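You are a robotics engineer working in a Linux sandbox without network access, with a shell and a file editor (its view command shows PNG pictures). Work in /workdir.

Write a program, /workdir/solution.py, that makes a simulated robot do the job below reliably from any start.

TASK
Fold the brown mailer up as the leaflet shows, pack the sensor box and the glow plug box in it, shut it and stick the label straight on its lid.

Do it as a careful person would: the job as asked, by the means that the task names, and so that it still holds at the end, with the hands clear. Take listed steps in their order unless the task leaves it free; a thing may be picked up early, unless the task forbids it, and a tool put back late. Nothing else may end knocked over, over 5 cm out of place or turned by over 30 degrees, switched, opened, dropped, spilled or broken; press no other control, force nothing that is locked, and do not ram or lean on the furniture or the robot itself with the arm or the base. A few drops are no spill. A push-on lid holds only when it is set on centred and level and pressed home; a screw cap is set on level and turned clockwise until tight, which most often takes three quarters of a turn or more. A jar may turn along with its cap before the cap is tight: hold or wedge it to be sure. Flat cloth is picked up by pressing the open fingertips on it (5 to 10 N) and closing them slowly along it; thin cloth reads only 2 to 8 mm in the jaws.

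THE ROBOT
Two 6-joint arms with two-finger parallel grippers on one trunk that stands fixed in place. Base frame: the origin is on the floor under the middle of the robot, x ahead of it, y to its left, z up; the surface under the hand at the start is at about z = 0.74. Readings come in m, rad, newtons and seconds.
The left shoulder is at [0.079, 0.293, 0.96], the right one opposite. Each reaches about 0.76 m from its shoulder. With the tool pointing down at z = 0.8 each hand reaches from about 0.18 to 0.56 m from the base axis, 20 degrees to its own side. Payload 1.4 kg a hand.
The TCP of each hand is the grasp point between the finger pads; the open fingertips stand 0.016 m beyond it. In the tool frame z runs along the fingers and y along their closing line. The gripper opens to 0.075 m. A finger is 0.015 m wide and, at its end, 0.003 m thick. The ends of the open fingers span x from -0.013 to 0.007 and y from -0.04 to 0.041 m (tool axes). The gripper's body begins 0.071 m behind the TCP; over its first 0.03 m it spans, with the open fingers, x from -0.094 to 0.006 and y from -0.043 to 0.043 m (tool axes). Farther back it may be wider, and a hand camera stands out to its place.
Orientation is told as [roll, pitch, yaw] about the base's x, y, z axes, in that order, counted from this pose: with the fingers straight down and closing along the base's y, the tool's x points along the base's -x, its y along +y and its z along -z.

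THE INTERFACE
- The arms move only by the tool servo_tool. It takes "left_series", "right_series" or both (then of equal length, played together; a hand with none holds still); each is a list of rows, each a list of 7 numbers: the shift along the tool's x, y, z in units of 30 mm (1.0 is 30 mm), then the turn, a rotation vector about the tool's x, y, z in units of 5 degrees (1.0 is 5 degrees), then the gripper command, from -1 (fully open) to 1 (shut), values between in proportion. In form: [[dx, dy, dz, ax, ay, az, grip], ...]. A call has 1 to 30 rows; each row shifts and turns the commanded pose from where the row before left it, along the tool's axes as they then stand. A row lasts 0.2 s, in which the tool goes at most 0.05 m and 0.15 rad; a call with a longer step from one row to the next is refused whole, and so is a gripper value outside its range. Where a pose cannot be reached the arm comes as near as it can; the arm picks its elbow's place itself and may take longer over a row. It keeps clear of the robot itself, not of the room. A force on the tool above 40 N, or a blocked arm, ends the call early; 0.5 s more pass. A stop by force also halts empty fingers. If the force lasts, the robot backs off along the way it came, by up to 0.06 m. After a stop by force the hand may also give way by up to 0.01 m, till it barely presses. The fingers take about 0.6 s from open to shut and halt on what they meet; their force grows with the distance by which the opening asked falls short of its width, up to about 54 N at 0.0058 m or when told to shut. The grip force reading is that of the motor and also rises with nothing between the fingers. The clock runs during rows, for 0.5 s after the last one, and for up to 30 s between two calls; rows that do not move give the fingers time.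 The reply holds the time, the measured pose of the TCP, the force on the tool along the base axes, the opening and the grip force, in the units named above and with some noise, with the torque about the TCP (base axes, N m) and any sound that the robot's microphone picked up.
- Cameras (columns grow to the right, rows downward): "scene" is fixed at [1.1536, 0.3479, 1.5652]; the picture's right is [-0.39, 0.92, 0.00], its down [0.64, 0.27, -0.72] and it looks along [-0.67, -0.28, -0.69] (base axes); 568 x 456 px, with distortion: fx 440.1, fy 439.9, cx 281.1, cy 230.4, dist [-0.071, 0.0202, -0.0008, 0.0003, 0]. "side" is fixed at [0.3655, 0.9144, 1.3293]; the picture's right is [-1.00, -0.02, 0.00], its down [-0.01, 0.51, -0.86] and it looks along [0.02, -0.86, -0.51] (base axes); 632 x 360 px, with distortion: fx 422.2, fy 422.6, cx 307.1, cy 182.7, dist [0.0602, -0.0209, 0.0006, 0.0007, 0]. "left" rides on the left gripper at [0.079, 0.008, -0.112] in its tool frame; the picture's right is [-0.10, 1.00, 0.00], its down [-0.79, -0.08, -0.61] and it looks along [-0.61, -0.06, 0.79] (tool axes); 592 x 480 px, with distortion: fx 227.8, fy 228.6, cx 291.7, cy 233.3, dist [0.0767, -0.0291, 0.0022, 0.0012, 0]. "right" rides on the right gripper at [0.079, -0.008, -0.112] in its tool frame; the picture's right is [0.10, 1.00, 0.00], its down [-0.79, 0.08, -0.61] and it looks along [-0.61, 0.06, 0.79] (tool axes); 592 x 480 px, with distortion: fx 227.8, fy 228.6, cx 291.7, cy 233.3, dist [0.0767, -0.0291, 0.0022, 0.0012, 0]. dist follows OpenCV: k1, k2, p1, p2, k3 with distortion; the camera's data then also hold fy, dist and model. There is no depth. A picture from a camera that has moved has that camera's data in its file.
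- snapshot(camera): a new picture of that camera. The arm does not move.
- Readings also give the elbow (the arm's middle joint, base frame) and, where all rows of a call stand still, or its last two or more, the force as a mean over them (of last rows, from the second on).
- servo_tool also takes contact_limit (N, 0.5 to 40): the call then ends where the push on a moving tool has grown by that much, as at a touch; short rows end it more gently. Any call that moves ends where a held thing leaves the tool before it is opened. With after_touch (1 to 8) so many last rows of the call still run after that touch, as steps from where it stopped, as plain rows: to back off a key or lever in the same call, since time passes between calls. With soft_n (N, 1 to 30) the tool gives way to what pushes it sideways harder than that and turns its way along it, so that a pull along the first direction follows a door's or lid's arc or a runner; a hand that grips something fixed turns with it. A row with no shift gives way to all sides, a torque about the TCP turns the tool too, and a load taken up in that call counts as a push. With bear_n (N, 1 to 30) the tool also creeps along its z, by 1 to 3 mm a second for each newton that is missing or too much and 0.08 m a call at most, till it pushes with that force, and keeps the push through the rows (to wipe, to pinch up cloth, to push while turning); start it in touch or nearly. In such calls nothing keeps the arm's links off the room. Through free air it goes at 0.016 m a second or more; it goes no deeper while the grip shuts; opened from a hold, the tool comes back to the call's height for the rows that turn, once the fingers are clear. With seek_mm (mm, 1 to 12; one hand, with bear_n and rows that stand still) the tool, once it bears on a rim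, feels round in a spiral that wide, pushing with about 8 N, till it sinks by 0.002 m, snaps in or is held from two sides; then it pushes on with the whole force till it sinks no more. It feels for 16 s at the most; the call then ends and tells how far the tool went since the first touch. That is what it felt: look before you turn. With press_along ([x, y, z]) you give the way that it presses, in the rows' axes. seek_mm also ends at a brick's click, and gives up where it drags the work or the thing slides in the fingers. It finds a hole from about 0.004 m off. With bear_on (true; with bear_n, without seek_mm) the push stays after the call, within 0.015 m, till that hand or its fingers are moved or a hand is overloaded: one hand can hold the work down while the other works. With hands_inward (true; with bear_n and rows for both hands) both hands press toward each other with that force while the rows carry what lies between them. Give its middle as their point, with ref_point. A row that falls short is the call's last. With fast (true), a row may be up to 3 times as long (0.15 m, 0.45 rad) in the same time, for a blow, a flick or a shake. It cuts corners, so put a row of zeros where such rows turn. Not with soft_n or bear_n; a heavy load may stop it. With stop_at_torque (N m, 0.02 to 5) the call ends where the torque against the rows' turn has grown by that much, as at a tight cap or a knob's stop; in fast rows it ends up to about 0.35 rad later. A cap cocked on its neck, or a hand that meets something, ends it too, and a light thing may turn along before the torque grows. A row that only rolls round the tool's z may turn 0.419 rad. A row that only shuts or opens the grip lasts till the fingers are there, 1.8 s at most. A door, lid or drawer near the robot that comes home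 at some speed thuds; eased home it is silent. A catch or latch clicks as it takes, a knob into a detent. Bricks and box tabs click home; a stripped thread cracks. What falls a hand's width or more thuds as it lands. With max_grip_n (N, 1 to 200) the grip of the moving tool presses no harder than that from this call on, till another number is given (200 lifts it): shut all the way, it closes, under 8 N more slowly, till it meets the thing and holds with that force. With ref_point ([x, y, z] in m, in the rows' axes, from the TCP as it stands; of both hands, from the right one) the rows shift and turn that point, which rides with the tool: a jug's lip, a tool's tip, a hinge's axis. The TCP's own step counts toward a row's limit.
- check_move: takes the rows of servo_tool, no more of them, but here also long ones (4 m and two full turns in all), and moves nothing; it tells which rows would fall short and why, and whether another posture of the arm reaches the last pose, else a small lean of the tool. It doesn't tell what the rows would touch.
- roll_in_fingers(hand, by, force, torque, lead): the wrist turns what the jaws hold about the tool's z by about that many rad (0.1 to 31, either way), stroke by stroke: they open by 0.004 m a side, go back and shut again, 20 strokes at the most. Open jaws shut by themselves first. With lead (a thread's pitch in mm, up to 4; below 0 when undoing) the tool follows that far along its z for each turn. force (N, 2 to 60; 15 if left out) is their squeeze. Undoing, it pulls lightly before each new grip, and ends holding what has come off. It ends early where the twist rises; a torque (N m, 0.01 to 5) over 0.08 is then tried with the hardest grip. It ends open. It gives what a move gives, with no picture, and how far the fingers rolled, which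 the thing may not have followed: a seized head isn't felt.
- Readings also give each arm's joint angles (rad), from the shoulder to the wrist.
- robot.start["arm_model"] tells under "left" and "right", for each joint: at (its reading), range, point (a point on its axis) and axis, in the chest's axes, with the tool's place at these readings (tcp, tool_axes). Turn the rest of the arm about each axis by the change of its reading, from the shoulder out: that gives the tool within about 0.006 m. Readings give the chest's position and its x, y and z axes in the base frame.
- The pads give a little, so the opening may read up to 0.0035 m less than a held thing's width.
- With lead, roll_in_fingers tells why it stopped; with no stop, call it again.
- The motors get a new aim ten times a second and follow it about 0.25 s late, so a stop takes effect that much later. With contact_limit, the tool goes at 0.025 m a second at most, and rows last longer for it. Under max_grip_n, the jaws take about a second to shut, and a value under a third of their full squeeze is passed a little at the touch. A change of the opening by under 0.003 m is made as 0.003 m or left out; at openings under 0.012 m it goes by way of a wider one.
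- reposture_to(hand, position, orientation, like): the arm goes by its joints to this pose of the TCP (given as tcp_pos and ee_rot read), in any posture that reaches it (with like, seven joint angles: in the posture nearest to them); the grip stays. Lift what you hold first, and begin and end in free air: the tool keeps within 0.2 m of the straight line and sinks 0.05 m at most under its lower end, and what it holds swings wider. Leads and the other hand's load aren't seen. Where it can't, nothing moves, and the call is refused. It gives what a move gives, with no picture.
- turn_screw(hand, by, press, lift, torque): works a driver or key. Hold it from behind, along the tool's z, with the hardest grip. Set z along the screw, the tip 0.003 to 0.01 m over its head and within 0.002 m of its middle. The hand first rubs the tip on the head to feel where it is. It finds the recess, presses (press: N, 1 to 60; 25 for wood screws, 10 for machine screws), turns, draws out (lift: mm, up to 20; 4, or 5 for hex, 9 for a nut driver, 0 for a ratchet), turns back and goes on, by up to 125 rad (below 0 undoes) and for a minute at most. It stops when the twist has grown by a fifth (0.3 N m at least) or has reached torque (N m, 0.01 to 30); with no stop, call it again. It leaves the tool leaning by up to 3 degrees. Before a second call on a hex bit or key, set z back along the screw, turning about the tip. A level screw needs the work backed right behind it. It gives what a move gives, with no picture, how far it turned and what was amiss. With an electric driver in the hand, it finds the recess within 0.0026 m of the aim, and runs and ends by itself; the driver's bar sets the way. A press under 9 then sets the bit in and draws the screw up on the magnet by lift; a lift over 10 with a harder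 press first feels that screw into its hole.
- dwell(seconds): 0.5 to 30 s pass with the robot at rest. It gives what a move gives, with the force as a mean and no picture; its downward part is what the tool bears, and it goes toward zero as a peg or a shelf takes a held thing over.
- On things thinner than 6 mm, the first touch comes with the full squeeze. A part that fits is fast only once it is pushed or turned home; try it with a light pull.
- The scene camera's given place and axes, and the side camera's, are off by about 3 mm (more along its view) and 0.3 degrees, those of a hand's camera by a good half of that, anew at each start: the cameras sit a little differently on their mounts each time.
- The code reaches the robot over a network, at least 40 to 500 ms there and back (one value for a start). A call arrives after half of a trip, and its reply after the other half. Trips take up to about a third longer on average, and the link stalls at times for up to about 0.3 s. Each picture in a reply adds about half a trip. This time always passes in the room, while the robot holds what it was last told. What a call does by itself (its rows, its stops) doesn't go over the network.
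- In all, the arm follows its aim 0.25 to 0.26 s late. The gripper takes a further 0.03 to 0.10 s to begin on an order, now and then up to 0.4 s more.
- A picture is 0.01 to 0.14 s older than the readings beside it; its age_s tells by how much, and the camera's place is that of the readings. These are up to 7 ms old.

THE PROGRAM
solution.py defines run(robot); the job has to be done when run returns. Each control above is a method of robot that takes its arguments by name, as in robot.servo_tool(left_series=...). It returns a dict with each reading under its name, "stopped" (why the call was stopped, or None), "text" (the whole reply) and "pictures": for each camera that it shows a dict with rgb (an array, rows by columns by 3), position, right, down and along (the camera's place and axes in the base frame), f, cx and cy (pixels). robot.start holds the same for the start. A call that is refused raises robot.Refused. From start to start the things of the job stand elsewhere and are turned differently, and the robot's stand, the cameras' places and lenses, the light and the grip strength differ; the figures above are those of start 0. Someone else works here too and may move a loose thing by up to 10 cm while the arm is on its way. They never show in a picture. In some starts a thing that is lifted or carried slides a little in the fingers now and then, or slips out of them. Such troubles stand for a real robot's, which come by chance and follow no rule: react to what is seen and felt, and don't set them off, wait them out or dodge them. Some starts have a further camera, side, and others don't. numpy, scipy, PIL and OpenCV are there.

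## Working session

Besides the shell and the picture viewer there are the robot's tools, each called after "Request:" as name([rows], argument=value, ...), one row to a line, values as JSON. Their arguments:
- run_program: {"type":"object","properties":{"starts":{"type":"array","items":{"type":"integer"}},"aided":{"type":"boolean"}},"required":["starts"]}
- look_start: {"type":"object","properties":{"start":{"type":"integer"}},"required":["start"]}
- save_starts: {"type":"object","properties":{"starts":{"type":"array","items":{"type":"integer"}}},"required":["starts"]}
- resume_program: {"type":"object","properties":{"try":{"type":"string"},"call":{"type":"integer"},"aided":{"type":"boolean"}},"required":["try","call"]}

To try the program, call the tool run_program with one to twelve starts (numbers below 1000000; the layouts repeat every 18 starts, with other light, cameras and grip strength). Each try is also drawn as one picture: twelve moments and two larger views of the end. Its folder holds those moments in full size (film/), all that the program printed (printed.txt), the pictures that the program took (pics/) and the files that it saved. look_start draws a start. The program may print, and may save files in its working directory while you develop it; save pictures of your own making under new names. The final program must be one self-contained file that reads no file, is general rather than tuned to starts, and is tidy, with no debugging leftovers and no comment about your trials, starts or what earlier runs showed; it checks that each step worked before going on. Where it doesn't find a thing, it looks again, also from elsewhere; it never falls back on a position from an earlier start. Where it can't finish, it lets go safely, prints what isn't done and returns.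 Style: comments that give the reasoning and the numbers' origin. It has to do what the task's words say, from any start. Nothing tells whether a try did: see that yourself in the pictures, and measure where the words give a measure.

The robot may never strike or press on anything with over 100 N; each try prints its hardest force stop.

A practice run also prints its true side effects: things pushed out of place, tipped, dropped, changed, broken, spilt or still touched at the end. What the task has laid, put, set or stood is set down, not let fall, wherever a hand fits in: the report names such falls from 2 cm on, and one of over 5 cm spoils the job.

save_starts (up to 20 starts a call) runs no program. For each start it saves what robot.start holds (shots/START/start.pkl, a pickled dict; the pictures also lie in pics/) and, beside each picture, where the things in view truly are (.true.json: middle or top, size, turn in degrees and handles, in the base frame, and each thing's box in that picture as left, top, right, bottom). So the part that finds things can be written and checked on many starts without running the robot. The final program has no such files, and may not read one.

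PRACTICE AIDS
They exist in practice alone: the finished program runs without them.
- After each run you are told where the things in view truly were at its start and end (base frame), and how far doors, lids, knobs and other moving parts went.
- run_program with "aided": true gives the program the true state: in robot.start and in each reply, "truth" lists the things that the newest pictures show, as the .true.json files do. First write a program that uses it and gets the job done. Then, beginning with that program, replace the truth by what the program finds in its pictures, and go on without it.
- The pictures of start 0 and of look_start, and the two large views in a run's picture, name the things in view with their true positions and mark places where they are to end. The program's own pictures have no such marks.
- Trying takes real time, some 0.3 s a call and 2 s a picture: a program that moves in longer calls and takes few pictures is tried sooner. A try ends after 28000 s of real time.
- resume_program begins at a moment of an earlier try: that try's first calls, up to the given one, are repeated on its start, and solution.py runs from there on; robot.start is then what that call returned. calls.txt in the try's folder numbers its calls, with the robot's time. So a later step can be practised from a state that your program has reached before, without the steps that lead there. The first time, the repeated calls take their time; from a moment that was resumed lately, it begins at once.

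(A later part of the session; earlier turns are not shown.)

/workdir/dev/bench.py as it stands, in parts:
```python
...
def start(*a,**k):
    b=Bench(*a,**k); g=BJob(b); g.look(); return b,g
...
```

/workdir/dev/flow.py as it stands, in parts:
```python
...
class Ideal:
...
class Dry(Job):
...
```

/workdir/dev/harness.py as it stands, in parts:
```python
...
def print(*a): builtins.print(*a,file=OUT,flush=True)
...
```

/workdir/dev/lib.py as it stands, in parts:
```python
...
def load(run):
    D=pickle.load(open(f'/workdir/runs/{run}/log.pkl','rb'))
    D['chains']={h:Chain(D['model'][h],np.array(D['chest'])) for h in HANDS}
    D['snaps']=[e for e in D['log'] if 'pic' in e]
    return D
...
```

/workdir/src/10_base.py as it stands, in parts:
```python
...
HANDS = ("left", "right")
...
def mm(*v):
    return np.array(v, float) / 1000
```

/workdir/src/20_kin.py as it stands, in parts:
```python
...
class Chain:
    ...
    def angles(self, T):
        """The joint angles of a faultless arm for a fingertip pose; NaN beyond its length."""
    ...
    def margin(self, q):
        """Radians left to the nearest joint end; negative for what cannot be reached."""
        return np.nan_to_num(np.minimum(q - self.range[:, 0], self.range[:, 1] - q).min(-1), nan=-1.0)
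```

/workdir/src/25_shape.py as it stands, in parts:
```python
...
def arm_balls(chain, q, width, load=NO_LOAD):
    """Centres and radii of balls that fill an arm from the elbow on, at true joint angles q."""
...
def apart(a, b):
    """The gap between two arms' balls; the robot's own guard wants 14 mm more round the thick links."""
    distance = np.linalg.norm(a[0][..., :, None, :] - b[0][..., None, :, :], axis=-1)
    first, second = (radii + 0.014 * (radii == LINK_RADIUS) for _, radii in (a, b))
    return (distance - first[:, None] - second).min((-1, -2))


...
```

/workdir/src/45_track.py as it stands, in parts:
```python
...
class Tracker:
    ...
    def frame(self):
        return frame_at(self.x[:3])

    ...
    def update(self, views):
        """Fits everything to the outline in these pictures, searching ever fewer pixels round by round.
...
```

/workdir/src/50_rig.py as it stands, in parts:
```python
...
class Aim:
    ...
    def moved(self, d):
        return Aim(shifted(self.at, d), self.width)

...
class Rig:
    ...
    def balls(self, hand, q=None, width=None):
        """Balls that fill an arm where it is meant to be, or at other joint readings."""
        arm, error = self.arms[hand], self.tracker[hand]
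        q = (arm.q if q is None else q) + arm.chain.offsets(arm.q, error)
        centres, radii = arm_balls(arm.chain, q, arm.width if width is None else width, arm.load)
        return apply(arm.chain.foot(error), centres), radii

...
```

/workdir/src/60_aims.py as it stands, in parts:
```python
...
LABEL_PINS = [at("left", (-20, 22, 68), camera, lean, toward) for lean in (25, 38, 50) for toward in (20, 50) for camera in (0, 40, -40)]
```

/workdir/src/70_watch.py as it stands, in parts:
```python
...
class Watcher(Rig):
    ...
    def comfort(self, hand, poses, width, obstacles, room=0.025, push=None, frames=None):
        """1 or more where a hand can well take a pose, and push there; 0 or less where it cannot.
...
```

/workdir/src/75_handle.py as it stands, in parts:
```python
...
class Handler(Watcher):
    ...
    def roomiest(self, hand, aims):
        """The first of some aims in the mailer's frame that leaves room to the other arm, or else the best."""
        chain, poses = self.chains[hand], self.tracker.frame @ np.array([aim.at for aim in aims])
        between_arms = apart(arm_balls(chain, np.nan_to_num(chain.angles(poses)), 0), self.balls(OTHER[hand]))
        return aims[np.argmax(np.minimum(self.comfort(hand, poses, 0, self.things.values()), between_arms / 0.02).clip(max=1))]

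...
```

```bash
cd /workdir && cat src/50_rig.py; ls runs/084_start153/pics | sed -n '/^93[0-9]/,/^958/p' | head -30; sed -n '150,161p' runs/084_start153/full.txt | cut -c1-250
```

```text
# ------------------------------------------------------------------ moving the arms

FULL_OPENING = 0.075
ROWS_PER_CALL, ROW_TIME = 30, 0.2
DRIVE_STEP = 0.014                 # how far a loaded hand goes between two readings
# Ways round things, shortest first: how far the hand rises, draws back toward its shoulder and steps aside.
DETOURS = sorted(((rise, back, aside) for rise in (0, 0.025, 0.05, 0.1, 0.18, 0.25) for back in (0, 0.05, 0.11)
                  for aside in (0, 0.06, 0.14)), key=lambda way: np.dot(way, [1, 1.2, 1.4]))
# Friction keeps each joint this far behind its aim (rad), so the aim is led by as much.
LAG = np.array([0.003, 0.012, 0.010, 0.006, 0.006, 0.006])
# N m per rad between a joint and its aim, from pressing on the table and reading the force.
STIFFNESS = np.array([80.0, 80.0, 80.0, 10.0, 10.0, 10.0])
# Rad per N m between a motor and its link: pressed on the table, the tips read 3 to 8 mm too low.
FLEX = np.array([0.0005, 0.0007, 0.0005, 0.008, 0.010, 0.010])


def tool(point, to_camera, lean=0.0, toward=None):
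    """A fingertip pose. Upright, the fingers point down and the camera stands out along to_camera;
    from there the wrist is leant by `lean` degrees toward the level direction `toward`."""
    x = unit([to_camera[0], to_camera[1], 0])
    R = np.array([x, np.cross(-Z, x), -Z]).T
    if lean:
        R = turn(rad(lean) * np.cross(Z, unit(x if toward is None else toward))) @ R
    return pose(point, R)


class Aim:
    """A waypoint: the fingertips' pose, the opening (None keeps it), and the force and torque
    that they are to put on the work there."""

    def __init__(self, at, width=None, force=(0, 0, 0), torque=(0, 0, 0)):
        self.at, self.width, self.push = at, width, np.r_[force, torque].astype(float)

    def within(self, frame):
        R = frame[:3, :3]
        return Aim(frame @ self.at, self.width, R @ self.push[:3], R @ self.push[3:])

    def moved(self, d):
        return Aim(shifted(self.at, d), self.width)

    def pushing(self, force):
        return Aim(self.at, self.width, force)


class Arm:
    """What is known of one arm's command; the rows of servo_tool are steps from the last one."""

    def __init__(self, chain, joints):
        self.chain, self.width = chain, FULL_OPENING
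        self.load = NO_LOAD                 # balls that fill what the hand carries
        self.restart(joints)

    def restart(self, joints):
        self.q = joints.copy()              # where the joints are meant to be
        self.push = np.zeros(6)
        self.lead = np.zeros(6)             # against friction
        self.late = False
        self.aim = self.chain.tip(joints)   # the pose that the robot has been given

    @property
    def knot(self):
        return np.r_[self.q, self.push, self.width]

    def wound(self, knot):
        """The joint aims that make the soft joints deliver a knot's force."""
        return knot[:6] + self.chain.jacobian(knot[:6]).T @ knot[6:12] * (1 / STIFFNESS + FLEX)

    def bend(self):
        """How much farther the motors have turned than the links, under the present force."""
        return self.chain.jacobian(self.q).T @ self.push * FLEX

    def row(self, knot):
        """The row that leads to a knot of a path: six joint positions, force, torque and opening."""
        self.lead = np.clip(self.lead + 2 * (knot[:6] - self.q), -LAG, LAG)
        self.q, self.push, self.width = knot[:6], knot[6:12], knot[12]
        aim = self.chain.tip(np.clip(self.wound(knot) + self.lead, *(self.chain.range + [0.004, -0.004]).T))
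        # A row may not be longer than 0.05 m and 0.15 rad; what is left over goes into the next.
        length = max(np.divide(gap(self.aim @ inverse(TIP), aim @ inverse(TIP)), [0.045, 0.14]))
        self.late = length > 1
        aim = between(self.aim, aim, 1 / length) if self.late else aim
        step = TIP @ inverse(self.aim) @ aim @ inverse(TIP)
        self.aim = aim
        grip = np.clip(1 - 2 * self.width / FULL_OPENING, -1, 1)
        return [*(step[:3, 3] / 0.03).tolist(), *(deg(turn_of(step[:3, :3])) / 5).tolist(), float(grip)]


class Rig:
    """The robot, moved in true base-frame poses of the fingertips."""

    def __init__(self, robot):
        self.robot, self.reading = robot, robot.start
        chest = np.array(self.reading["chest position"])
        self.chains = {hand: Chain(self.reading["arm_model"][hand], chest) for hand in HANDS}
        self.arms = {hand: Arm(self.chains[hand], self.joints(hand)) for hand in HANDS}
        self.tracker = Tracker(self.chains)
        self.clicks = 0
        self.fixed_cameras = [c for c in ("scene", "side") if c in robot.start["pictures"]]

    def joints(self, hand):
        return np.array(self.reading[hand + "_joint angles"])[JOINTS]

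    def width(self, hand):
        return self.reading[hand + "_gripper_width"]

    def tip(self, hand):
        """Where the fingertips are."""
        return self.chains[hand].tip(self.joints(hand) - self.arms[hand].bend(), self.tracker[hand])

    def goal(self, hand):
        """Where they were last sent."""
        return self.chains[hand].tip(self.arms[hand].q, self.tracker[hand])

    def behind(self, hand):
        return (self.goal(hand) - self.tip(hand))[:3, 3]

    def pace(self, hand, aims, speed):
        """How many rows the way to each of some aims takes."""
        arm, counts = self.arms[hand], []
        last, width = Aim(self.goal(hand), None, *arm.push.reshape(2, 3)), arm.width
        for aim in aims:
            (distance, angle), newtons = gap(last.at, aim.at), np.linalg.norm((aim.push - last.push)[:3])
            distance = max(distance, newtons / 700)     # the arm gives about 700 N/m
            angle += 0.02 * newtons                     # and the wrist up to 0.02 rad/N
            opening = 0 if aim.width is None else aim.width - width
            rows = max(distance / (speed * ROW_TIME), angle / min(0.11, speed * ROW_TIME * 8), abs(opening) / 0.025)
            counts.append(max(1, int(np.ceil(rows - 1e-6))))
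            last, width = aim, width + opening
        return counts

    def plan(self, hand, aims, counts):
        """Knots, a row apart, along straight lines through the aims."""
        arm, error = self.arms[hand], self.tracker[hand]
        knot, last, path = arm.knot, self.goal(hand), []
        for aim, rows in zip(aims, counts):
            start, end = knot[6:], np.r_[aim.push, knot[12] if aim.width is None else aim.width]
            for share in np.arange(1, rows + 1) / rows:
                q = arm.chain.solve(between(last, aim.at, share), error)
                if arm.chain.margin(q) < 0:
                    raise Blocked(f"the {hand} hand cannot reach where it has to go")
                knot = np.r_[q, start + share * (end - start)]
                path.append(knot)
            last = aim.at
        return path

    def balls(self, hand, q=None, width=None):
        """Balls that fill an arm where it is meant to be, or at other joint readings."""
        arm, error = self.arms[hand], self.tracker[hand]
        q = (arm.q if q is None else q) + arm.chain.offsets(arm.q, error)
        centres, radii = arm_balls(arm.chain, q, arm.width if width is None else width, arm.load)
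        return apply(arm.chain.foot(error), centres), radii

    def check_room(self, paths):
        balls = {hand: self.balls(hand, paths[hand][:, :6], paths[hand][:, 12].max()) if hand in paths
                 else self.balls(hand) for hand in HANDS}
        # The robot itself judges the poses that it is given, which lie up to 9 cm beyond a pressing hand.
        given = [arm_balls(self.chains[hand], np.array([self.arms[hand].wound(knot) for knot in path]), path[:, 12].max())
                 for hand, path in paths.items()]
        if apart(*balls.values()).min() < 0.006 or min(clearance(b, TRUNK).min() for b in [*balls.values(), *given]) < 0.002:
            raise Blocked("the arm would touch the robot")

    def play(self, paths, **options):
        """Runs joint paths of one or both arms together; tells whether they got to their ends."""
        paths = {hand: np.array(path) for hand, path in paths.items()}
        count = max(len(path) for path in paths.values())
        self.check_room(paths)
        rows = {hand: [self.arms[hand].row(knot) for knot in path] for hand, path in paths.items()}
        while any(self.arms[hand].late for hand in paths):
            count += 1
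            for hand, path in paths.items():
                rows[hand].append(self.arms[hand].row(path[-1]))
        for first in range(0, count, ROWS_PER_CALL):
            series = {hand + "_series": rows[hand][first:first + ROWS_PER_CALL] for hand in paths}
            before = {hand: self.joints(hand) for hand in HANDS}
            self.reading = self.robot.servo_tool(**series, **options)
            self.clicks += str(self.reading.get("heard")).count("click")
            short = [hand for hand in paths if any(key.startswith(hand + " hand out of reach") for key in self.reading)]
            if self.reading["stopped"] or short:
                # The robot has dropped the old command and goes on from where the arm stands.
                holds = {hand: [self.arms[hand].knot] for hand in HANDS if hand not in paths and self.arms[hand].push.any()}
                for hand in HANDS if self.reading["stopped"] else paths:
                    self.arms[hand].restart(self.joints(hand) if hand in paths else before[hand])
                if holds and self.reading["stopped"]:
                    self.play({hand: path * 3 for hand, path in holds.items()})
                return False
        return True

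    def move(self, hand, aims, speed=0.15, **options):
        return self.move_both({hand: aims}, speed, **options)

    def move_both(self, ways, speed=0.15, **options):
        """Moves along straight lines; two hands pass their aims in step."""
        counts = np.max([self.pace(hand, aims, speed) for hand, aims in ways.items()], 0)
        return self.play({hand: self.plan(hand, aims, counts) for hand, aims in ways.items()}, **options)

    def grip(self, hand, width, **options):
        self.play({hand: [np.r_[self.arms[hand].knot[:12], width]]}, **options)

    def correction(self, hand, axes):
        """The change of force, along the given axes, that would bring the fingertips to their goal."""
        J = self.chains[hand].jacobian(self.arms[hand].q)[:3]
        give = axes @ (J * (1 / STIFFNESS + FLEX)) @ J.T @ axes.T
        return np.linalg.solve(give, axes @ self.behind(hand)) @ axes

    def drive(self, hand, aims, limit=16.0, tolerance=0.003, tries=2, astray=np.inf):
        """Follows a path against a load. The arm gives 3 to 7 mm a newton, so after each short step
        the force that the aims foresee is put right by what the hand has fallen behind."""
        arm = self.arms[hand]
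        stops, last, width = [], Aim(self.goal(hand)), arm.width
        for aim in aims:
            n = max(1, int(np.ceil(np.dot(gap(last.at, aim.at), [1, 0.05]) / DRIVE_STEP - 0.3)))
            new, more = width if aim.width is None else aim.width, (aim.push - last.push)[:3] / n
            stops += [Aim(between(last.at, aim.at, t), width + t * (new - width), more) for t in np.arange(1, n + 1) / n]
            last, width = aim, new
        halts = 0
        for i, stop in enumerate(stops + [Aim(last.at, width)] * tries):
            if i >= len(stops) and np.linalg.norm(self.behind(hand)) < tolerance:
                return
            force = arm.push[:3] + stop.push[:3] + 0.9 * self.correction(hand, np.eye(3))
            halts += not self.move(hand, [stop.pushing(force * min(1, limit / (np.linalg.norm(force) + 1e-9)))], 0.1)
            if halts > 2:
                raise Failed(f"the {hand} arm is held up")
            if np.linalg.norm(self.behind(hand)) > astray:
                raise Failed(f"the {hand} hand has slid off its way")

    def travel(self, hand, aim, obstacles, room=0.015):
        """Goes through free air, joint by joint, by the first of some detours that keeps clear."""
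        arm, chain, error = self.arms[hand], self.chains[hand], self.tracker[hand]
        width = arm.width if aim.width is None else aim.width
        ends = self.goal(hand), aim.at
        last = chain.solve(aim.at, error)
        if chain.margin(last) < 0:
            raise Blocked(f"the {hand} hand cannot reach where it has to go")
        other, best = self.balls(OTHER[hand]), (-room, None)
        for rise, back, aside in DETOURS:
            level = max(T[2, 3] for T in ends) + rise
            stops = [chain.solve(shifted(T, Z * (level - T[2, 3]) - SIDE[hand] * aside * Y
                                         + back * unit((chain.point[0] - T[:3, 3]) * [1, 1, 0])), error)
                     for T in ends if rise or back or aside]
            if len(arm.load) and not np.isnan(stops).any():
                stops = self._level(chain, *(stops or [arm.q, last]))
            stops = [arm.q] + [np.clip(q, *(chain.range + [0.05, -0.05]).T) for q in stops if not np.isnan(q).any()] + [last]
            q = np.vstack([np.linspace(a, b, self._rows(chain, a, b) + 1)[1:] for a, b in zip(stops, stops[1:])])
            balls = self.balls(hand, np.vstack([arm.q, q]), max(width, arm.width))
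            to_robot = np.minimum(clearance(balls, TRUNK), apart(balls, other) - 0.012)
            if to_robot[1:].min() < 0.003:
                continue
            # Near its ends a way may be as tight as the ends themselves are.
            gaps = np.minimum(clearance(balls, obstacles), to_robot)
            slack = 0.002 * np.arange(len(gaps)) - 0.004
            allowed = np.minimum(room, np.minimum(gaps[0] + slack, gaps[-1] + slack[::-1]))
            best = max(best, ((gaps - allowed).min(), q), key=lambda pair: pair[0])
            if best[0] >= 0:
                break
        q = best[1]
        if q is None:
            raise Blocked(f"the {hand} hand finds no free way")
        done = self.play({hand: np.c_[q, np.zeros((len(q), 6)), np.linspace(arm.width, width, len(q) + 1)[1:]]})
        # A stop leaves the robot's own command a little off ours. In free air the joints show by how much.
        if done and (np.abs(self.joints(hand) - arm.q) > 0.008 + 1.5 * LAG).any():
            arm.aim, arm.q = chain.tip(self.joints(hand) + arm.lead), self.joints(hand)
            self.play({hand: [np.r_[last, np.zeros(6), width]] * 2})
        return done

    @staticmethod
    def _level(chain, a, b):
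        """Joint positions from a to b on which a load neither dips nor climbs out of its way."""
        poses = chain.tip(np.linspace(a, b, 5))
        poses[:, 2, 3] = np.linspace(*poses[[0, -1], 2, 3], 5)
        return chain.angles(poses)

    @staticmethod
    def _rows(chain, a, b):
        """Rows for a move between two joint positions, at 0.2 m and 0.6 rad a second at most."""
        poses = chain.tip(np.linspace(a, b, 7))
        return 1 + int(6 * max(max(np.divide(gap(A, B), [0.04, 0.12])) for A, B in zip(poses, poses[1:])))
930_scene.json
930_scene.png
931_side.json
931_side.png
932_left.json
932_left.png
933_right.json
933_right.png
936_scene.json
936_scene.png
937_side.json
937_side.png
938_left.json
938_left.png
939_right.json
939_right.png
943_scene.json
943_scene.png
944_side.json
944_side.png
945_left.json
945_left.png
946_right.json
946_right.png
950_scene.json
950_scene.png
951_side.json
951_side.png
952_left.json
952_left.png
[889 t=1235] tuck 29/91 seen 37/80 r 34  l off[2.1 1.8 2.9] F[ 0.  0. -20.] r off[-0.9 -4. -2.7] F[-0.1 0.2 -1.8] w1.8/74.2 | lid=37 tuck=82
[895 t=1238] tuck 37/98 seen 44/88 r 32  l off[2.1 1.8 2.9] F[ 0.  0. -20.] r off[-0.3 -1.9 -0.3] F[0.1 0.9 -1.8] w1.8/74.2 | lid=43 tuck=89
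[902 t=1244] tuck 46/108 seen 54/97 r 29  l off[2.1 1.8 2.9] F[ 0.  0. -20.] r off[-0.1 -2.4 -0.5] F[-0.  2.3 -2. ] w1.8/50.4 | lid=53 tuck=98
[909 t=1248] tuck 56/117 seen 53/115 r 45  l off[2.1 2.2 2.8] F[ 0.  0. -20.] r off[-0.9 1.7 1.9] F[-0.2 2.8 -2.6] w1.8/45.0 | tuck=115
[912 t=1254] pinch  l off[2.6 2.1 2.6] F[ 0.  0. -20.] r off[1.4 0.4 -0.3] F[0.9 0.7 -1.7] w1.8/29.2 | 
[913 t=1258] shut  l off[2.6 2.1 2.6] F[ 0.  0. -20.] r off[4.7 -3.3 -7. ] F[ 0.  0. -11.] w1.8/44.6 | 
[920 t=1290] look 0.98 (404,36,-109) lid=89 tuck=90 LW=116 RW=90  PLACE(-6,3,-0.2) !LW=116(98)
[924 t=1290] look 0.98 LW=90  PLACE(-6,3,-0.2)
[925 t=1296] PEER right [397.1  17.3 809. ] True
[929 t=1296] look 0.99   PLACE(-7,3,-0.2)
label on lid None
  == laying the label straight on the lid
```

```bash
cd /workdir && cat src/60_aims.py | sed -n '/label/I,$p' | head -70; cat tmp/c16.py; cat tmp/c42.py; ls runs/084_start153/pics | grep png | sed -n '/^95[0-9]/,/^98/p' | tr '\n' ' '
```

```text
def label_aim(y, z, pitch, swing, flip, width=None):
    """Jaws over and under the label's near end, in its frame; swing turns the hand in the label's plane."""
    level = np.array([flip * X, -flip * Z, Y]).T
    return Aim(pose(mm(0, y, z), turn(-X * rad(pitch)) @ turn(Z * rad(swing)) @ level), width and width / 1000)


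LABEL_SEAT = pose(mm(20, 0, 69))   # the label's frame on the shut lid, as on the leaflet's last picture


def label_path(swing, flip):
    """The way down, on which the label's far end meets the lid first, and the open jaws' way out from under its near end."""
    down = [label_aim(y, z, 45, swing, flip) for y, z in ((-6, 72), (-6, 53), (-18, 34), (-23, 17))]
    out = [label_aim(y, z, 45, swing, flip, 14) for y, z in ((-19, 21), (-32, 26), (-58, 36))]
    return [[aim.within(LABEL_SEAT) for aim in part] for part in (down, out)]


def label_press(hand, y):
    """Both fingertips on the laid label, side by side across it."""
    return at(hand, (20 * SIDE[hand], y, 68), -90, 10, -90, 30)


LABEL_PINS = [at("left", (-20, 22, 68), camera, lean, toward) for lean in (25, 38, 50) for toward in (20, 50) for camera in (0, 40, -40)]
import sys; sys.path.insert(0,'/workdir/dev')
from lib import *
# run:hand:from:to
np.set_printoptions(precision=0)
for run,h,a,b in [a.split(':') for a in sys.argv[1:]]:
    D=load(run); print('==',run)
    for e in D['log']:
        if int(a)<=e['n']<=int(b):
            if 'pic' in e: print(e['n'],e['kw']['camera'],end='; '); continue
            tr=Tracker(D['chains']); tr.x=e['x']; r=e['r']; M=inverse(tr.frame)
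            q=np.array(r[h+'_joint angles'])[JOINTS]; arm=Arm(D['chains'][h],e['qd'][h]); arm.push=e['push'][h]
            tip=(M@D['chains'][h].tip(q-arm.bend(),tr[h]))[:3,3]*1e3; goal=(M@D['chains'][h].tip(arm.q,tr[h]))[:3,3]*1e3
            f=lambda v:' '.join('%.0f'%x for x in v)
            print(e['n'],''.join(k[0] for k in e['kw'] if 'series' in k),'tip',f(tip),'| off',f(tip-goal),'| F',f(M[:3,:3]@arm.push[:3]),'| w%.1f'%(r[h+'_gripper_width']*1e3))
import sys; sys.path.insert(0,'/workdir/dev')
RUN,key,call=sys.argv[1:4]; sys.argv=sys.argv[:1]
from flow import *
D=load(RUN); ck=D["ckpt"][key]
if not os.path.exists(f"/workdir/shots/{RUN[9:]}"): os.makedirs(f"/workdir/shots/{RUN[9:]}"); pickle.dump(D["start"],open(f"/workdir/shots/{RUN[9:]}/start.pkl","wb"))
pass; r=Ideal(int(RUN[9:])); g=r.g=Dry(r); g.__dict__.update(ck['extra']); g.tracker.x=ck['x']; g.tracker.locked=ck['locked']; g.out=''; g.rng=np.random.default_rng(0); g.kick=-5
for h in HANDS: g.arms[h].__dict__.update(ck['arms'][h])
g.reading=ck['reading']; e=next(e for e in D['log'] if e['n']==int(call)); g.tracker.x=(ck if call==key else e)["x"].copy(); print({k:place_of(inverse(v[0]))*[1e3,1e3,57.3] for k,v in g.things.items()},g.awkward)
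old=Rig.check_room
def cr(self,paths):
    balls = {hand: self.balls(hand, paths[hand][:, :6], paths[hand][:, 12].max()) if hand in paths else self.balls(hand) for hand in HANDS}
    given = [arm_balls(self.chains[hand], np.array([self.arms[hand].wound(knot) for knot in path]), path[:, 12].max()) for hand, path in paths.items()]
    try: old(self,paths)
    except Blocked: print('apart',apart(*balls.values()).min(),'beam',[round(clearance(b, [BEAM]).min(),4) for b in [*balls.values(), *given]],[(self.chains[h].tip(p[[0,-1],:6])[:,:3,3]*1000).round() for h,p in paths.items()],paths['left'][-1,6:9],[f'{f.name}:{f.lineno}' for f in traceback.extract_stack()[-5:-1]]); raise
Rig.check_room=cr
st=g.stages()
while not [s for s in g.pending(st[:1]) if 'moving' not in s.what]: del st[0]
st=[[s for s in x if 'moving' not in s.what] for x in st]
step=g.pending(st)[0]; print(step.what,g.tracker['mailer'][:3])
print([round(float(g.room_here([n])),2) for n in step.needs])
try: g.attempt(step,[s.needs for s in g.pending(st)[1:] if s.needs])
except Failed as e: print(e,[f"{f.name}:{f.lineno}" for f in traceback.extract_tb(e.__traceback__)])
print(g.out)
950_scene.png 951_side.png 952_left.png 953_right.png 961_scene.png 962_side.png 963_left.png 964_right.png 965_scene.png 966_side.png 967_left.png 968_right.png 970_scene.png 971_side.png 972_left.png 973_right.png 977_scene.png 978_side.png 979_right.png 988_right.png 
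```

```bash
cd /workdir && python3 tmp/c16.py 084_start153:right:935:950; python3 tmp/c16.py 084_start153:left:943:950; cat dev/harness.py | cut -c1-220
```

```text
== 084_start153
935 right; 936 r tip 261 167 93 | off -1 1 2 | F 0 0 0 | w30.2
937 r tip 261 167 91 | off -1 1 0 | F 0 -0 -0 | w30.2
938 r tip 267 183 79 | off -1 2 -0 | F 0 0 0 | w30.2
939 r tip 266 183 79 | off -2 2 -0 | F -0 -1 1 | w30.2
940 r tip 266 183 79 | off -1 2 -0 | F -0 -2 1 | w30.2
941 r tip 266 186 83 | off -1 4 4 | F -0 -2 1 | w0.4
942 r tip 270 194 157 | off -1 2 2 | F 0 0 0 | w0.4
943 r tip 21 -6 141 | off 1 -0 -0 | F 0 0 0 | w0.4
944 right; 945 r tip 20 -6 143 | off 0 -0 2 | F 0 0 0 | w0.4
946 r tip 21 -6 141 | off 0 -0 0 | F -0 0 -0 | w0.4
947 r tip 21 -21 86 | off 1 2 0 | F 0 0 0 | w0.4
948 r tip 378 24 210 | off -2 -1 0 | F 0 0 0 | w0.4
949 scene; 950 side; == 084_start153
943 r tip -244 -194 211 | off -1 0 1 | F 0 0 0 | w2.9
944 right; 945 r tip -243 -195 211 | off -1 0 1 | F 0 0 0 | w2.9
946 r tip -243 -195 211 | off -1 0 1 | F 0 0 0 | w2.9
947 r tip -243 -195 211 | off -1 0 1 | F 0 0 0 | w2.9
948 r tip -243 -195 211 | off -1 0 1 | F 0 0 0 | w2.9
949 scene; 950 side; 
# ================= DEV HARNESS =================
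import pickle, base64, traceback, zlib
np.set_printoptions(precision=1,suppress=True,linewidth=200)
class Spy:
    def __init__(s,robot):
        s.r=robot; s.start=robot.start; s.n=0; s.log=[]; s.truth={}; s.seen={}; s.last=robot.start; s.rig=None; s.tag=''
        s.note(robot.start)
    def note(s,r):
        for t in r.get('truth') or []: s.truth[t['name']]=t; s.seen[t['name']]=s.n
    def __getattr__(s,name):
        f=getattr(s.r,name)
        if name=='Refused': return f
        def call(**kw):
            s.n+=1
            r=f(**kw)
            e=dict(n=s.n,name=name,kw=kw,tag=s.tag,r={k:v for k,v in r.items() if k not in('pictures','text','truth')})
            if name=='snapshot':
                c=kw['camera']; p=dict(r['pictures'][c]); p['rgb']=cv2.imencode('.png',np.asarray(p['rgb']))[1].tobytes(); e['pic']=p; e['truth']=r.get('truth'); s.note(r)
                e['q']={h:np.array(s.last[h+'_joint angles'])[JOINTS] for h in HANDS}; e['w']={h:s.last[h+'_gripper_width'] for h in HANDS}
            elif 'time_s' in r:
                s.last=r
                x=[f'{k}: {v}' for k,v in r.items() if k not in s.start and 'allow' not in k and 'mean force' not in k and 'stops so far' not in k and not k.startswith('stopped in') and k not in('truth','pictures','text'
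                if r['stopped'] or x: print(f'   [{s.n}] !!',r['stopped'] or '',*x)
                if STRICT and (r['stopped'] and 'force' in r['stopped'] or any('out of reach' in k for k in r)): s.log.append(e); raise RuntimeError('short')
            if s.rig is not None:
                e['x']=s.rig.tracker.x.copy(); e['qd']={h:s.rig.arms[h].q.copy() for h in HANDS}; e['lead']={h:s.rig.arms[h].lead.copy() for h in HANDS}; e['push']={h:s.rig.arms[h].push.copy() for h in HANDS}
                if name=='snapshot': e['cov']=s.rig.tracker.cov.astype('f8').copy()
            s.log.append(e)
            return r
        return call
SPY=None; CKPT={}; STRICT=False
import builtins
OUT=open('full.txt','w')
def print(*a): builtins.print(*a,file=OUT,flush=True)
def shout(*a): print(*a); builtins.print(*a)
def say(*a): print(f'[{SPY.n} t={SPY.last["time_s"]:.0f}]',*a)
def dump_state(g):
    d={k:v for k,v in g.__dict__.items() if k not in('robot','chains','arms','tracker','reading','fixed_cameras','film','show','taken_at') and not callable(v)}
    return dict(n=SPY.n,x=g.tracker.x.copy(),cov=g.tracker.cov.copy(),locked=set(g.tracker.locked),arms={h:{k:(v.copy() if hasattr(v,'copy') else v) for k,v in a.__dict__.items() if k!='chain'} for h,a in g.arms.items()}
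                model=SPY.model,chest=SPY.chest,cams=g.fixed_cameras,extra=pickle.loads(pickle.dumps(d)),reading={k:v for k,v in SPY.last.items() if k not in('pictures','truth')},truth=dict(SPY.truth))
def ckpt(g,name,quiet=False):
    CKPT[name]=dump_state(g)
    if not quiet: print(f'== ckpt {name} call {SPY.n} t={SPY.last["time_s"]:.0f}')
TRUE={n:'brown mailer '+{'front':'front wall','back':'back wall','tuck':'tuck flap'}.get(n,n).replace('outer','outer wall').replace('inner','inner wall').replace('top','wall top').replace('wing','lid wing') for n in CREA
def short(n): return ''.join(w[0] for w in n.split()).upper() if ' ' in n else n
def true_state():
    m=SPY.truth['brown mailer']; return np.r_[m['centre'][:2],rad(m['yaw']),[rad(SPY.truth.get(TRUE[n],{}).get('now',0)) for n in CREASES]]
LAST=np.zeros(3+len(CREASES))
def text(x,diff=False):
    keep=np.abs(x-LAST)>0.05 if diff else np.abs(x)>0.035
    t=(f'({x[0]*1000:.0f},{x[1]*1000:.0f},{deg(x[2]):.0f}) ' if not diff or np.abs((x-LAST)[:3]*[1,1,0.1]).max()>0.003 else '')
    if diff:
        LAST[3:][keep[3:]]=x[3:][keep[3:]]
        if t: LAST[:3]=x[:3]
    return t+' '.join(f'{short(n)}={deg(a):.0f}' for n,a,k in zip(CREASES,x[3:],keep[3:]) if k)
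def true_text():
    m=SPY.truth.get('brown mailer')
    return text(true_state(),True)+(f" TILT {m['tilt']} z {m['centre'][2]}" if m['tilt'] else '') if m else ''
def peek(g,*cams,tag=''):
    old=SPY.tag; SPY.tag=tag or old
    for c in cams or ('scene',): SPY.snapshot(camera=c)
    SPY.tag=old; say(tag,'|',true_text())
def where(g,h,tag=''):
    M=inverse(g.tracker.frame); a=apply(M,g.tip(h)[:3,3])*1000; b=apply(M,g.goal(h)[:3,3])*1000
    say(tag,h,'at',a,'off',a-b,'F',M[:3,:3]@g.force(h),'w %.1f'%(g.width(h)*1000))
def run(robot):
    global SPY
    SPY=Spy(robot)
    st=min(pickle.loads(zlib.decompress(base64.b64decode(RESUME))),key=lambda s:abs(s['reading']['time_s']-robot.start['time_s'])+100*np.abs(np.subtract(s['reading']['left_tcp_pos'],robot.start['left_tcp_pos'])).sum()) i
    if st:
        SPY.start=dict(st['reading']); SPY.start.update(arm_model=st['model'],pictures={c:None for c in st['cams']}); SPY.start['chest position']=st['chest']; SPY.n=st['n']; SPY.last=SPY.start; SPY.truth=st['truth']
    SPY.model=SPY.start['arm_model']; SPY.chest=SPY.start['chest position']
    g=make(SPY); SPY.rig=g
    if st:
        g.tracker.x=st['x']; g.tracker.cov=st['cov']; g.tracker.locked=st['locked']; g.__dict__.update(st['extra'])
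        for h in HANDS: g.arms[h].__dict__.update(st['arms'][h])
    try: experiment(g)
    except Exception: shout(traceback.format_exc(limit=-3))
    ckpt(g,'end')
    pickle.dump(dict(log=SPY.log,ckpt=CKPT,model=SPY.model,chest=SPY.chest,start=None if st else robot.start),open('log.pkl','wb'))
class Aided(Job):
    """the real job, with the truth (if any) printed beside what it found"""
    film=()
    def wrong(s):
        if 'brown mailer' not in SPY.truth: return ''
        tr=s.tracker; x=true_state(); d=tr['mailer']-x; d[2]=wrap(d[2]); m=SPY.truth['brown mailer']
        t=' PLACE(%.0f,%.0f,%.1f)'%(d[0]*1e3,d[1]*1e3,deg(d[2])) if np.linalg.norm(d[:2])>0.007 or abs(d[2])>rad(1.8) else ''
        return t+''.join(f' !{short(c)}={tr.angle(c):.0f}({deg(a):.0f})' for c,a,b in zip(CREASES,x[3:],d[3:]) if abs(b)>rad(6) and c not in tr.locked and SPY.n-SPY.seen.get(TRUE[c],0)<5)+(f" TILT {m['tilt']}" if m['tilt
    def look(s):
        old=SPY.tag; SPY.tag='look'; v=super().look(); SPY.tag=old; say('look',*s.fits,text(s.tracker['mailer'],True),s.wrong()); s.fits=[]; return v
    def glance(s,h):
        old=SPY.tag; SPY.tag='glance'; n=SPY.n; super().glance(h); SPY.tag=old
        if SPY.n>n+1 or 'PLACE' in s.wrong(): say('glance',h,SPY.n-n,text(s.tracker['mailer'],True),s.wrong())
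    def peer(s,h,target,*a):
        ok=super().peer(h,target,*a); say('PEER',h,target*1000,ok); return ok
    def find_box(s,n,views=None):
        SPY.tag='box'; super().find_box(n,views); t=SPY.truth.get(n); F=s.tracker.frame@shifted(frame_at(s.packed[n]),-TABLE*Z) if n in s.packed else inverse(s.things[n][0]); p=s.packed.get(n,place_of(F))
        say(n[:4],'in'*(n in s.packed),'(%.0f,%.0f,%.0f)'%(*p[:2]*1e3,deg(p[2])),'err (%.0f,%.0f,%.0f)'%(*(F[:2,3]-t['centre'][:2])*1e3,wrap(deg(place_of(F)[2])-t['yaw'],180)) if t else '')
    def find_label(s,views=None):
        SPY.tag='label'; super().find_label(views); t=SPY.truth.get('label'); p=place_of(inverse(s.things['feeder'][0]))
        say('label (%.0f,%.0f,%.0f)'%(*p[:2]*1e3,deg(p[2])),'err (%.0f,%.0f,%.0f)'%(*(p[:2]-t['centre'][:2])*1e3,wrap(deg(p[2])-t['yaw'],360)) if t else '')
    fits=[]
    show=None
    def trace(s,label,az=None,el=None):
        if label.startswith('label on'): return shout(label)
        if label.startswith(('==','to ','table')): return print(' ',label)
        if label.startswith(('look ','cal ')): s.fits=s.fits+[label.split(' ',1)[1].replace(' floor','')]; return
        if s.show is not None and not label.startswith(s.show): return
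        M=s.tracker.frame[:3,:3].T; t=''
        for h in HANDS:
            if 0.01<np.abs(s.arms[h].push[:3]).max() and abs(s.arms[h].push[2]+HOLD_N)>0.01: t+=f" {h[0]} off{-M@s.behind(h)*1000} F{M@s.arms[h].push[:3]} "
        t+=' w%.1f/%.1f'%(s.width('left')*1000,s.width('right')*1000)
        if az is not None:
            old=SPY.tag; SPY.tag=label
            for c in s.film: SPY.snapshot(camera=c)
            SPY.tag=old; t+=' | '+true_text()
        say(label,t.replace('[ ','[').replace('  ',' '))
    def attempt(s,step,later): ckpt(s,str(SPY.n),True); super().attempt(step,later)
def make(robot):
    P=robot.start['pictures']
    if not RESUME and any(abs(P['scene']['position'][0]-x)<1e-4 for x in NOSIDE): P.pop('side',None); shout('NO SIDE')
    return (Aided if AIDED else Job)(robot)
AIDED=True
```

```bash
cd /workdir && cat > tmp/c60.py <<'E'
import sys; sys.path.insert(0,'/workdir/dev')
RUN,key,call=sys.argv[1:4]; sys.argv=sys.argv[:1]
from flow import *
D=load(RUN); print(list(D['ckpt'])[-8:]); ck=D["ckpt"][key]
if not os.path.exists(f"/workdir/shots/{RUN[9:]}"): os.makedirs(f"/workdir/shots/{RUN[9:]}"); pickle.dump(D["start"],open(f"/workdir/shots/{RUN[9:]}/start.pkl","wb"))
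r=Ideal(int(RUN[9:])); g=r.g=Dry(r); g.__dict__.update(ck['extra']); g.tracker.x=ck['x']; g.tracker.locked=ck['locked']; g.out=''; g.rng=np.random.default_rng(0); g.kick=-5
e=next(e for e in D['log'] if e['n']==int(call)); g.tracker.x=e['x'].copy(); g.reading=e['r']
for h in HANDS: g.arms[h].q=e['qd'][h]
np.set_printoptions(precision=2,suppress=True,linewidth=200)
chain=g.chains['left']
for d in (mm(0,0,0),mm(-15,0,35)):
    poses=g.tracker.frame@np.array([a.moved(d).at for a in LABEL_PINS])
    print(g.comfort('left',poses,0,g.things.values()))
    print(apart(arm_balls(chain,np.nan_to_num(chain.angles(poses)),0),g.balls('right'))/0.02)
    print(chain.margin(chain.angles(poses)))
print(LABEL_PINS.index(g.roomiest('left',LABEL_PINS)))
E
python3 tmp/c60.py 084_start153 929 947; grep -n roomiest src/*.py
```

```text
['773', '819', '929', '957', '1079', '1183', '1281', 'end']
[ 1.02  0.2   0.47 -2.86  0.06 -2.86  0.72 -0.16  0.13 -2.86 -2.86 -2.86  0.23 -0.6  -2.86 -2.86 -2.86 -2.86]
[-0.24 -1.01 -0.96 11.57 -1.39 11.58  0.05 -0.66 -0.7  11.58 11.58 11.58  0.17 -0.23 11.61 11.59 11.59 11.59]
[ 0.37  0.03  0.25 -1.    0.03 -1.    0.27 -0.09  0.12 -1.   -1.   -1.    0.09 -0.25 -1.   -1.   -1.   -1.  ]
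[ 0.68  0.1   0.27 -2.86 -0.29 -2.86  0.34 -0.28 -0.17 -2.86 -2.86 -2.86 -0.2  -0.74 -2.86 -2.86 -2.86 -2.86]
[ 0.6   0.48 -0.34 11.58 -0.73 11.58  0.71  0.75 -0.31 11.59 11.59 11.59  0.64  0.97 11.62 11.59 11.6  11.6 ]
[ 0.25 -0.    0.12 -1.   -0.09 -1.    0.13 -0.14 -0.04 -1.   -1.   -1.   -0.06 -0.3  -1.   -1.   -1.   -1.  ]
12
src/70_watch.py:118:        """Brings a hand's camera to that distance from a point, from the roomiest of these directions (degrees)."""
src/75_handle.py:41:    def roomiest(self, hand, aims):
src/80_job.py:349:        self.pin("left", self.roomiest("left", LABEL_PINS), 8, mm(-15, 0, 35))
```

```bash
cd /workdir && sed -n '1,40p' src/60_aims.py; cat src/90_run.py; cat dev/build.py; cat dev/flow.py | cut -c1-240
```

```text
# ------------------------------------------------------------------ hand poses
# All paths are written in mm for the mailer's right side and mirrored for its left.


def at(side, point, camera, lean=0, toward=0, width=0.0):
    """An aim in the mailer's frame; camera and toward are headings in degrees from its x."""
    flip = np.array([SIDE[side], 1, 1])
    return Aim(tool(flip * point / 1000, flip * heading(rad(camera)), lean, flip * heading(rad(toward))), width / 1000)


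def on_panel(name, point, **angles):
    """Where a point of the flat blank (mm) lies in the mailer's frame, with creases at these angles."""
    point = np.array(point, float)
    while name != "floor":
        parent, hinge, axis, _ = PANELS[name]
        point = apply(about(hinge * 1000, axis * rad(angles.get(name.split()[-1], 0))), point)
        name = parent
    return point


def backed(aim, distance):
    """The aim drawn back along the fingers."""
    return aim.moved(-distance * aim.at[:3, 2])


# Where a flat flap is taken by its edge: middle of its crease, way out, length, camera's heading, lean toward it.
EDGES = {"front": ((40, -WALL_Y), -Y, FRONT_END - WALL_Y, 0, 0),
         "tuck": ((35, TUCK_Y), Y, TUCK_END - TUCK_Y, 0, 0),
         "inner": ((INNER_X, -3), X, END_X - INNER_X, -90, 26)}


def stroke_aim(side, flap, tilt, width=75.0, newtons=0.0):
    """Open jaws astride a flat flap, tilted about the fingertip that presses behind its crease."""
    crease, out, length, camera, lean = EDGES[flap]
    pivot = np.r_[crease, CARD * 1000] - out * 0.65 * (75 - length)
    flip = np.array([SIDE[side], 1, 1])
    upright = at(side, pivot + out * width / 2 + 7 * np.sin(rad(lean)) * Z, camera, lean, camera).at
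    tilted = about(flip * pivot / 1000, rad(tilt) * np.cross(flip * out, Z)) @ upright


def run(robot):
    job = Job(robot)
    stages = job.stages()
    try:
        job.survey()
        job.work(stages)
    except (Failed, robot.Refused) as trouble:
        print(f"Stopping: {trouble}.")
        print("Not done: " + "; ".join(step.what for step in job.pending(stages) if not step.eases) + ".")
    finally:
        with suppress(robot.Refused):
            job.withdraw()
            job.park_both()
import sys,glob,pickle,base64,zlib,re,os
# build.py exp.py [run call]...   |  build.py final
src=''.join(open(f).read() for f in sorted(glob.glob('/workdir/src/*.py')))
def state(run,ck):
    D=pickle.load(open(f'/workdir/runs/{run}/log.pkl','rb'))
    if ck in D['ckpt']: return D['ckpt'][ck]
    G={}; exec(src,G); np=G['np']; n=int(ck); st=max((s for s in D['ckpt'].values() if s['n']<=n),key=lambda s:s['n'])
    for e in D['log']:
        if not st['n']<e['n']<=n: continue
        if e['name']=='snapshot': st['cov']=e['cov']; st['truth'].update({t['name']:t for t in e['truth'] or []})
        elif 'time_s' in e['r']: st['reading']=e['r']
        st['x']=e['x']
        for h,a in st['arms'].items():
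            if h+'_series' in e['kw']: a['width']=(1-e['kw'][h+'_series'][-1][6])/2*0.075
            arm=G['Arm'](G['Chain'](D['model'][h],np.array(D['chest'])),e['qd'][h]); arm.push=e['push'][h]
            a.update(q=e['qd'][h],lead=e['lead'][h],push=e['push'][h],aim=arm.chain.tip(arm.wound(arm.knot)+e['lead'][h]))
    st['n']=n; return st
if sys.argv[1]!='final':
    open('/workdir/solution.py','w').write('def run(robot): print("BUILD FAILED")\n')
    sts=[state(*p) for p in zip(sys.argv[2::2],sys.argv[3::2])]; print('resume',[s['n'] for s in sts])
    res=base64.b64encode(zlib.compress(pickle.dumps(sts))).decode() if sts else ''
    src+=open('/workdir/dev/harness.py').read()+open(sys.argv[1]).read()+f'\nNOSIDE={[float(pickle.load(open(f"/workdir/shots/{s}/start.pkl","rb"))["pictures"]["scene"]["position"][0]) for s in os.environ.get("NOSIDE","").split()]}\nSTAGES={os.environ.get("STAGES",0)}\nRESUME={res!r}\n'
else:
    src=re.sub(r' *self\.trace\(.*\n','',src).replace('    def trace(self, *a, **k):\n        pass\n\n','')
compile(src,'solution.py','exec')
open('/workdir/solution.py','w').write(src)
"""Whole flow with an ideal robot and ideal outcomes: tests reach, room and routes only."""
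import sys; sys.path.insert(0,'/workdir/dev')
from reach import *
EASEL=pickle.load(open('/workdir/tmp/easel.pkl','rb')) if os.path.exists('/workdir/tmp/easel.pkl') else {}
class Ideal:
    Refused=RuntimeError
    def __init__(s,st): s.start=pickle.load(open(f'/workdir/shots/{st}/start.pkl','rb')); s.n=0; s.t=0; s.hit={}
    def servo_tool(s,**k):
        g=s.g; r={'stopped':None,'heard':'click'*int(abs(g.arms['left'].push[2]+16)*abs(g.arms['right'].push[2]+16)<1e-6)}; s.n+=1; s.t+=k.get('seconds',0)+0.75+0.2*max([len(v) for n,v in k.items() if 'series' in n]+[0])
        for h,a in g.arms.items():
            r[h+'_joint angles']=list(np.insert(a.q+a.bend(),2,0)); r[h+'_gripper_width']=max(a.width,g.boxw if h=='left' else 0); r[h+'_finger_force']=0
            for n in('feeder','easel'):
                c=clearance(g.balls(h),[g.things[n]])
                if c<0.008 and 'label' not in g.now: b=g.balls(h); k=n,h,''.join(w[0] for w in g.now.split()),'>'.join(f.name for f in traceback.extract_stack()[4:-2]),int(np.argmin(clearance((b[0][:,None],b[1][:,None]),[g.things[n]])))-len
        return r
    dwell=servo_tool
class Dry(Job):
    boxw=0; now=''; verbose=False
    def look(s): pass
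    def withdraw(s):
        e=sys.exc_info()[1]; s.out+=' TROUBLE['+s.now+' '+'>'.join(f.name for f in traceback.extract_tb(e.__traceback__)[2:])+']'; super().withdraw()
    def glance(s,h): pass
    def push_tuck(s,lid,tuck,*j,limit): s.drive("right", s.placed([tuck_aim(lid, tuck, *j)]), limit=limit, tries=1); s.tracker.expect('tuck',tuck,1); return lid
    def find_label(s): pass
    def find_box(s,n): pass
    def review(s):
        for n in BOXES:
            if n not in s.things and n not in s.packed: T=s.goal('left'); s.box(n,[*T[:2,3],0]); s.boxw=0
    def press_label(s):
        super().press_label(); s.label=np.zeros(3); s.out+=' NOPEER-label'*(not s.peer("right", apply(s.tracker.frame, LABEL_SEAT[:3, 3]), range(90, 271, 30), (60, 78), 0.22))
    def box(s,n,p): s.things[n]=block(frame_at(p),BOXES[n]*[-.5,-.5,0],BOXES[n]*[.5,.5,1])
    def take(s,n): s.boxw=BOXES[n][1]; return super().take(n)
    def nudge(s,n): y=place_of(inverse(s.things[n][0]))[2]; super().nudge(n); s.box(n,[*s.goal('left')[:2,3]-[0.035,0],y]); s.out+=' draw%s'%(s.goal('left')[:2,3]*1000).round()
    def trace(s,l,*a):
        if l.startswith('=='): s.now=l[3:]
        if l.startswith('to '): s.out+=' |'+''.join(w[0] for w in s.now.split() if w!='the')+l[2:].replace('. ',' ').replace('.]','').replace('[','').replace('  ',' ').replace('room ','r').replace('r1.00','')
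        if l.startswith('taken') and l[-2:]!=' 0': s.out+=' '+l
    def play(s,paths,**k):
        if len(s.arms['left'].load) and 'left' in paths and len(paths['left'])>4: s.out+=' z%.0f'%(1000*(s.chains['left'].tip(np.array(paths['left'])[:,:6])[:,2,3].max()-0.747))
        return super().play(paths,**k)
    def noisy(s,ok,k,c,a):
        if ok: g=s.mailer_gap(np.linspace(a,a+c,10)).min(); s.out+=' GAP%.0f'%(g*1000)*int(g<0.008); s.tracker.x[:3]+=s.rng.normal(size=3)*[k,k,k*8]
        else: s.out+=' no'
        return ok
    def drag(s,c,detour=1): a=s.tracker.x[:3].copy(); return s.noisy(super().drag(c,detour),0.005,c,a)
    def carry(s,c): a=s.tracker.x[:3].copy(); return s.noisy(super().carry(c),0.003,c,a)
    def attempt(s,step,later):
        s.kick-=1
        if s.kick==-1:
            for _ in range(50):
                p=s.tracker.x[:3]+s.rng.uniform(-1,1,3)*[0.08,0.08,0.4]
                if s.mailer_gap(p[None])[0]>0.01 and p[0]>0.3: s.tracker.x[:3]=p; s.out+=' KICK'; break
        super().attempt(step,later); w=step.what; E=lambda **k:[s.tracker.expect(n.replace('_',' '),a,1) for n,a in k.items()]; side=w.split()[2]
        if 'lifting' in w: E(**{w[12:-12]:17})
        if 'packing' in w: s.packed[w[12:]]=np.zeros(3); s.boxw=0; s.out+=' NOPEER-box'*(not s.peer('left',s.tracker.frame[:3,3],range(90,271,30),(78,88),.3))
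        if 'making' in w: s.packed['glow plug box']=[0,-0.03,0]
        if 'laying' in w: s.out+=' '+str(s.label_way())
for st in map(int,sys.argv[1:]):
    seed=st; st%=1000; r=Ideal(st); g=r.g=Dry(r); T=truth_of(st); P=lambda t:[*t['centre'][:2],rad(t['yaw'])]; g.tracker.x[:3]=P(T['brown mailer']); g.out=''; g.rng=np.random.default_rng(seed); g.kick=g.rng.integers(22) if seed>999 else -1;
    for n in BOXES: g.box(n,P(T[n]))
    g.off_table=[block(pose(TABLE * Z), [-1, 0.528, -0.01], [1, 2, 0.025])]
    g.things['feeder']=feeder_of(st); g.things['easel']=EASEL.get(st) or block(frame_at([{8:0.62,9:0.66,11:0.68}.get(st,max(0.7,g.tracker.x[0]+0.3)),0,0])@pose(R=turn(Y*rad(36))),[0,-.21,0],[.01,.21,.33])
    try: g.work(g.stages())
    except Exception as e: e=e.__context__ or e; g.out+=' FAIL '+g.now+': '+repr(e)+' '+' '.join(f'{f.name}:{f.lineno}' for f in traceback.extract_tb(e.__traceback__)[2:])
    print(seed,'%d calls %.0fs cpu %.0f'%(r.n,r.t,time.time()-t0),r.hit or '',' '.join(g.out.replace('.5 ',' ').replace(']','').split()))
```

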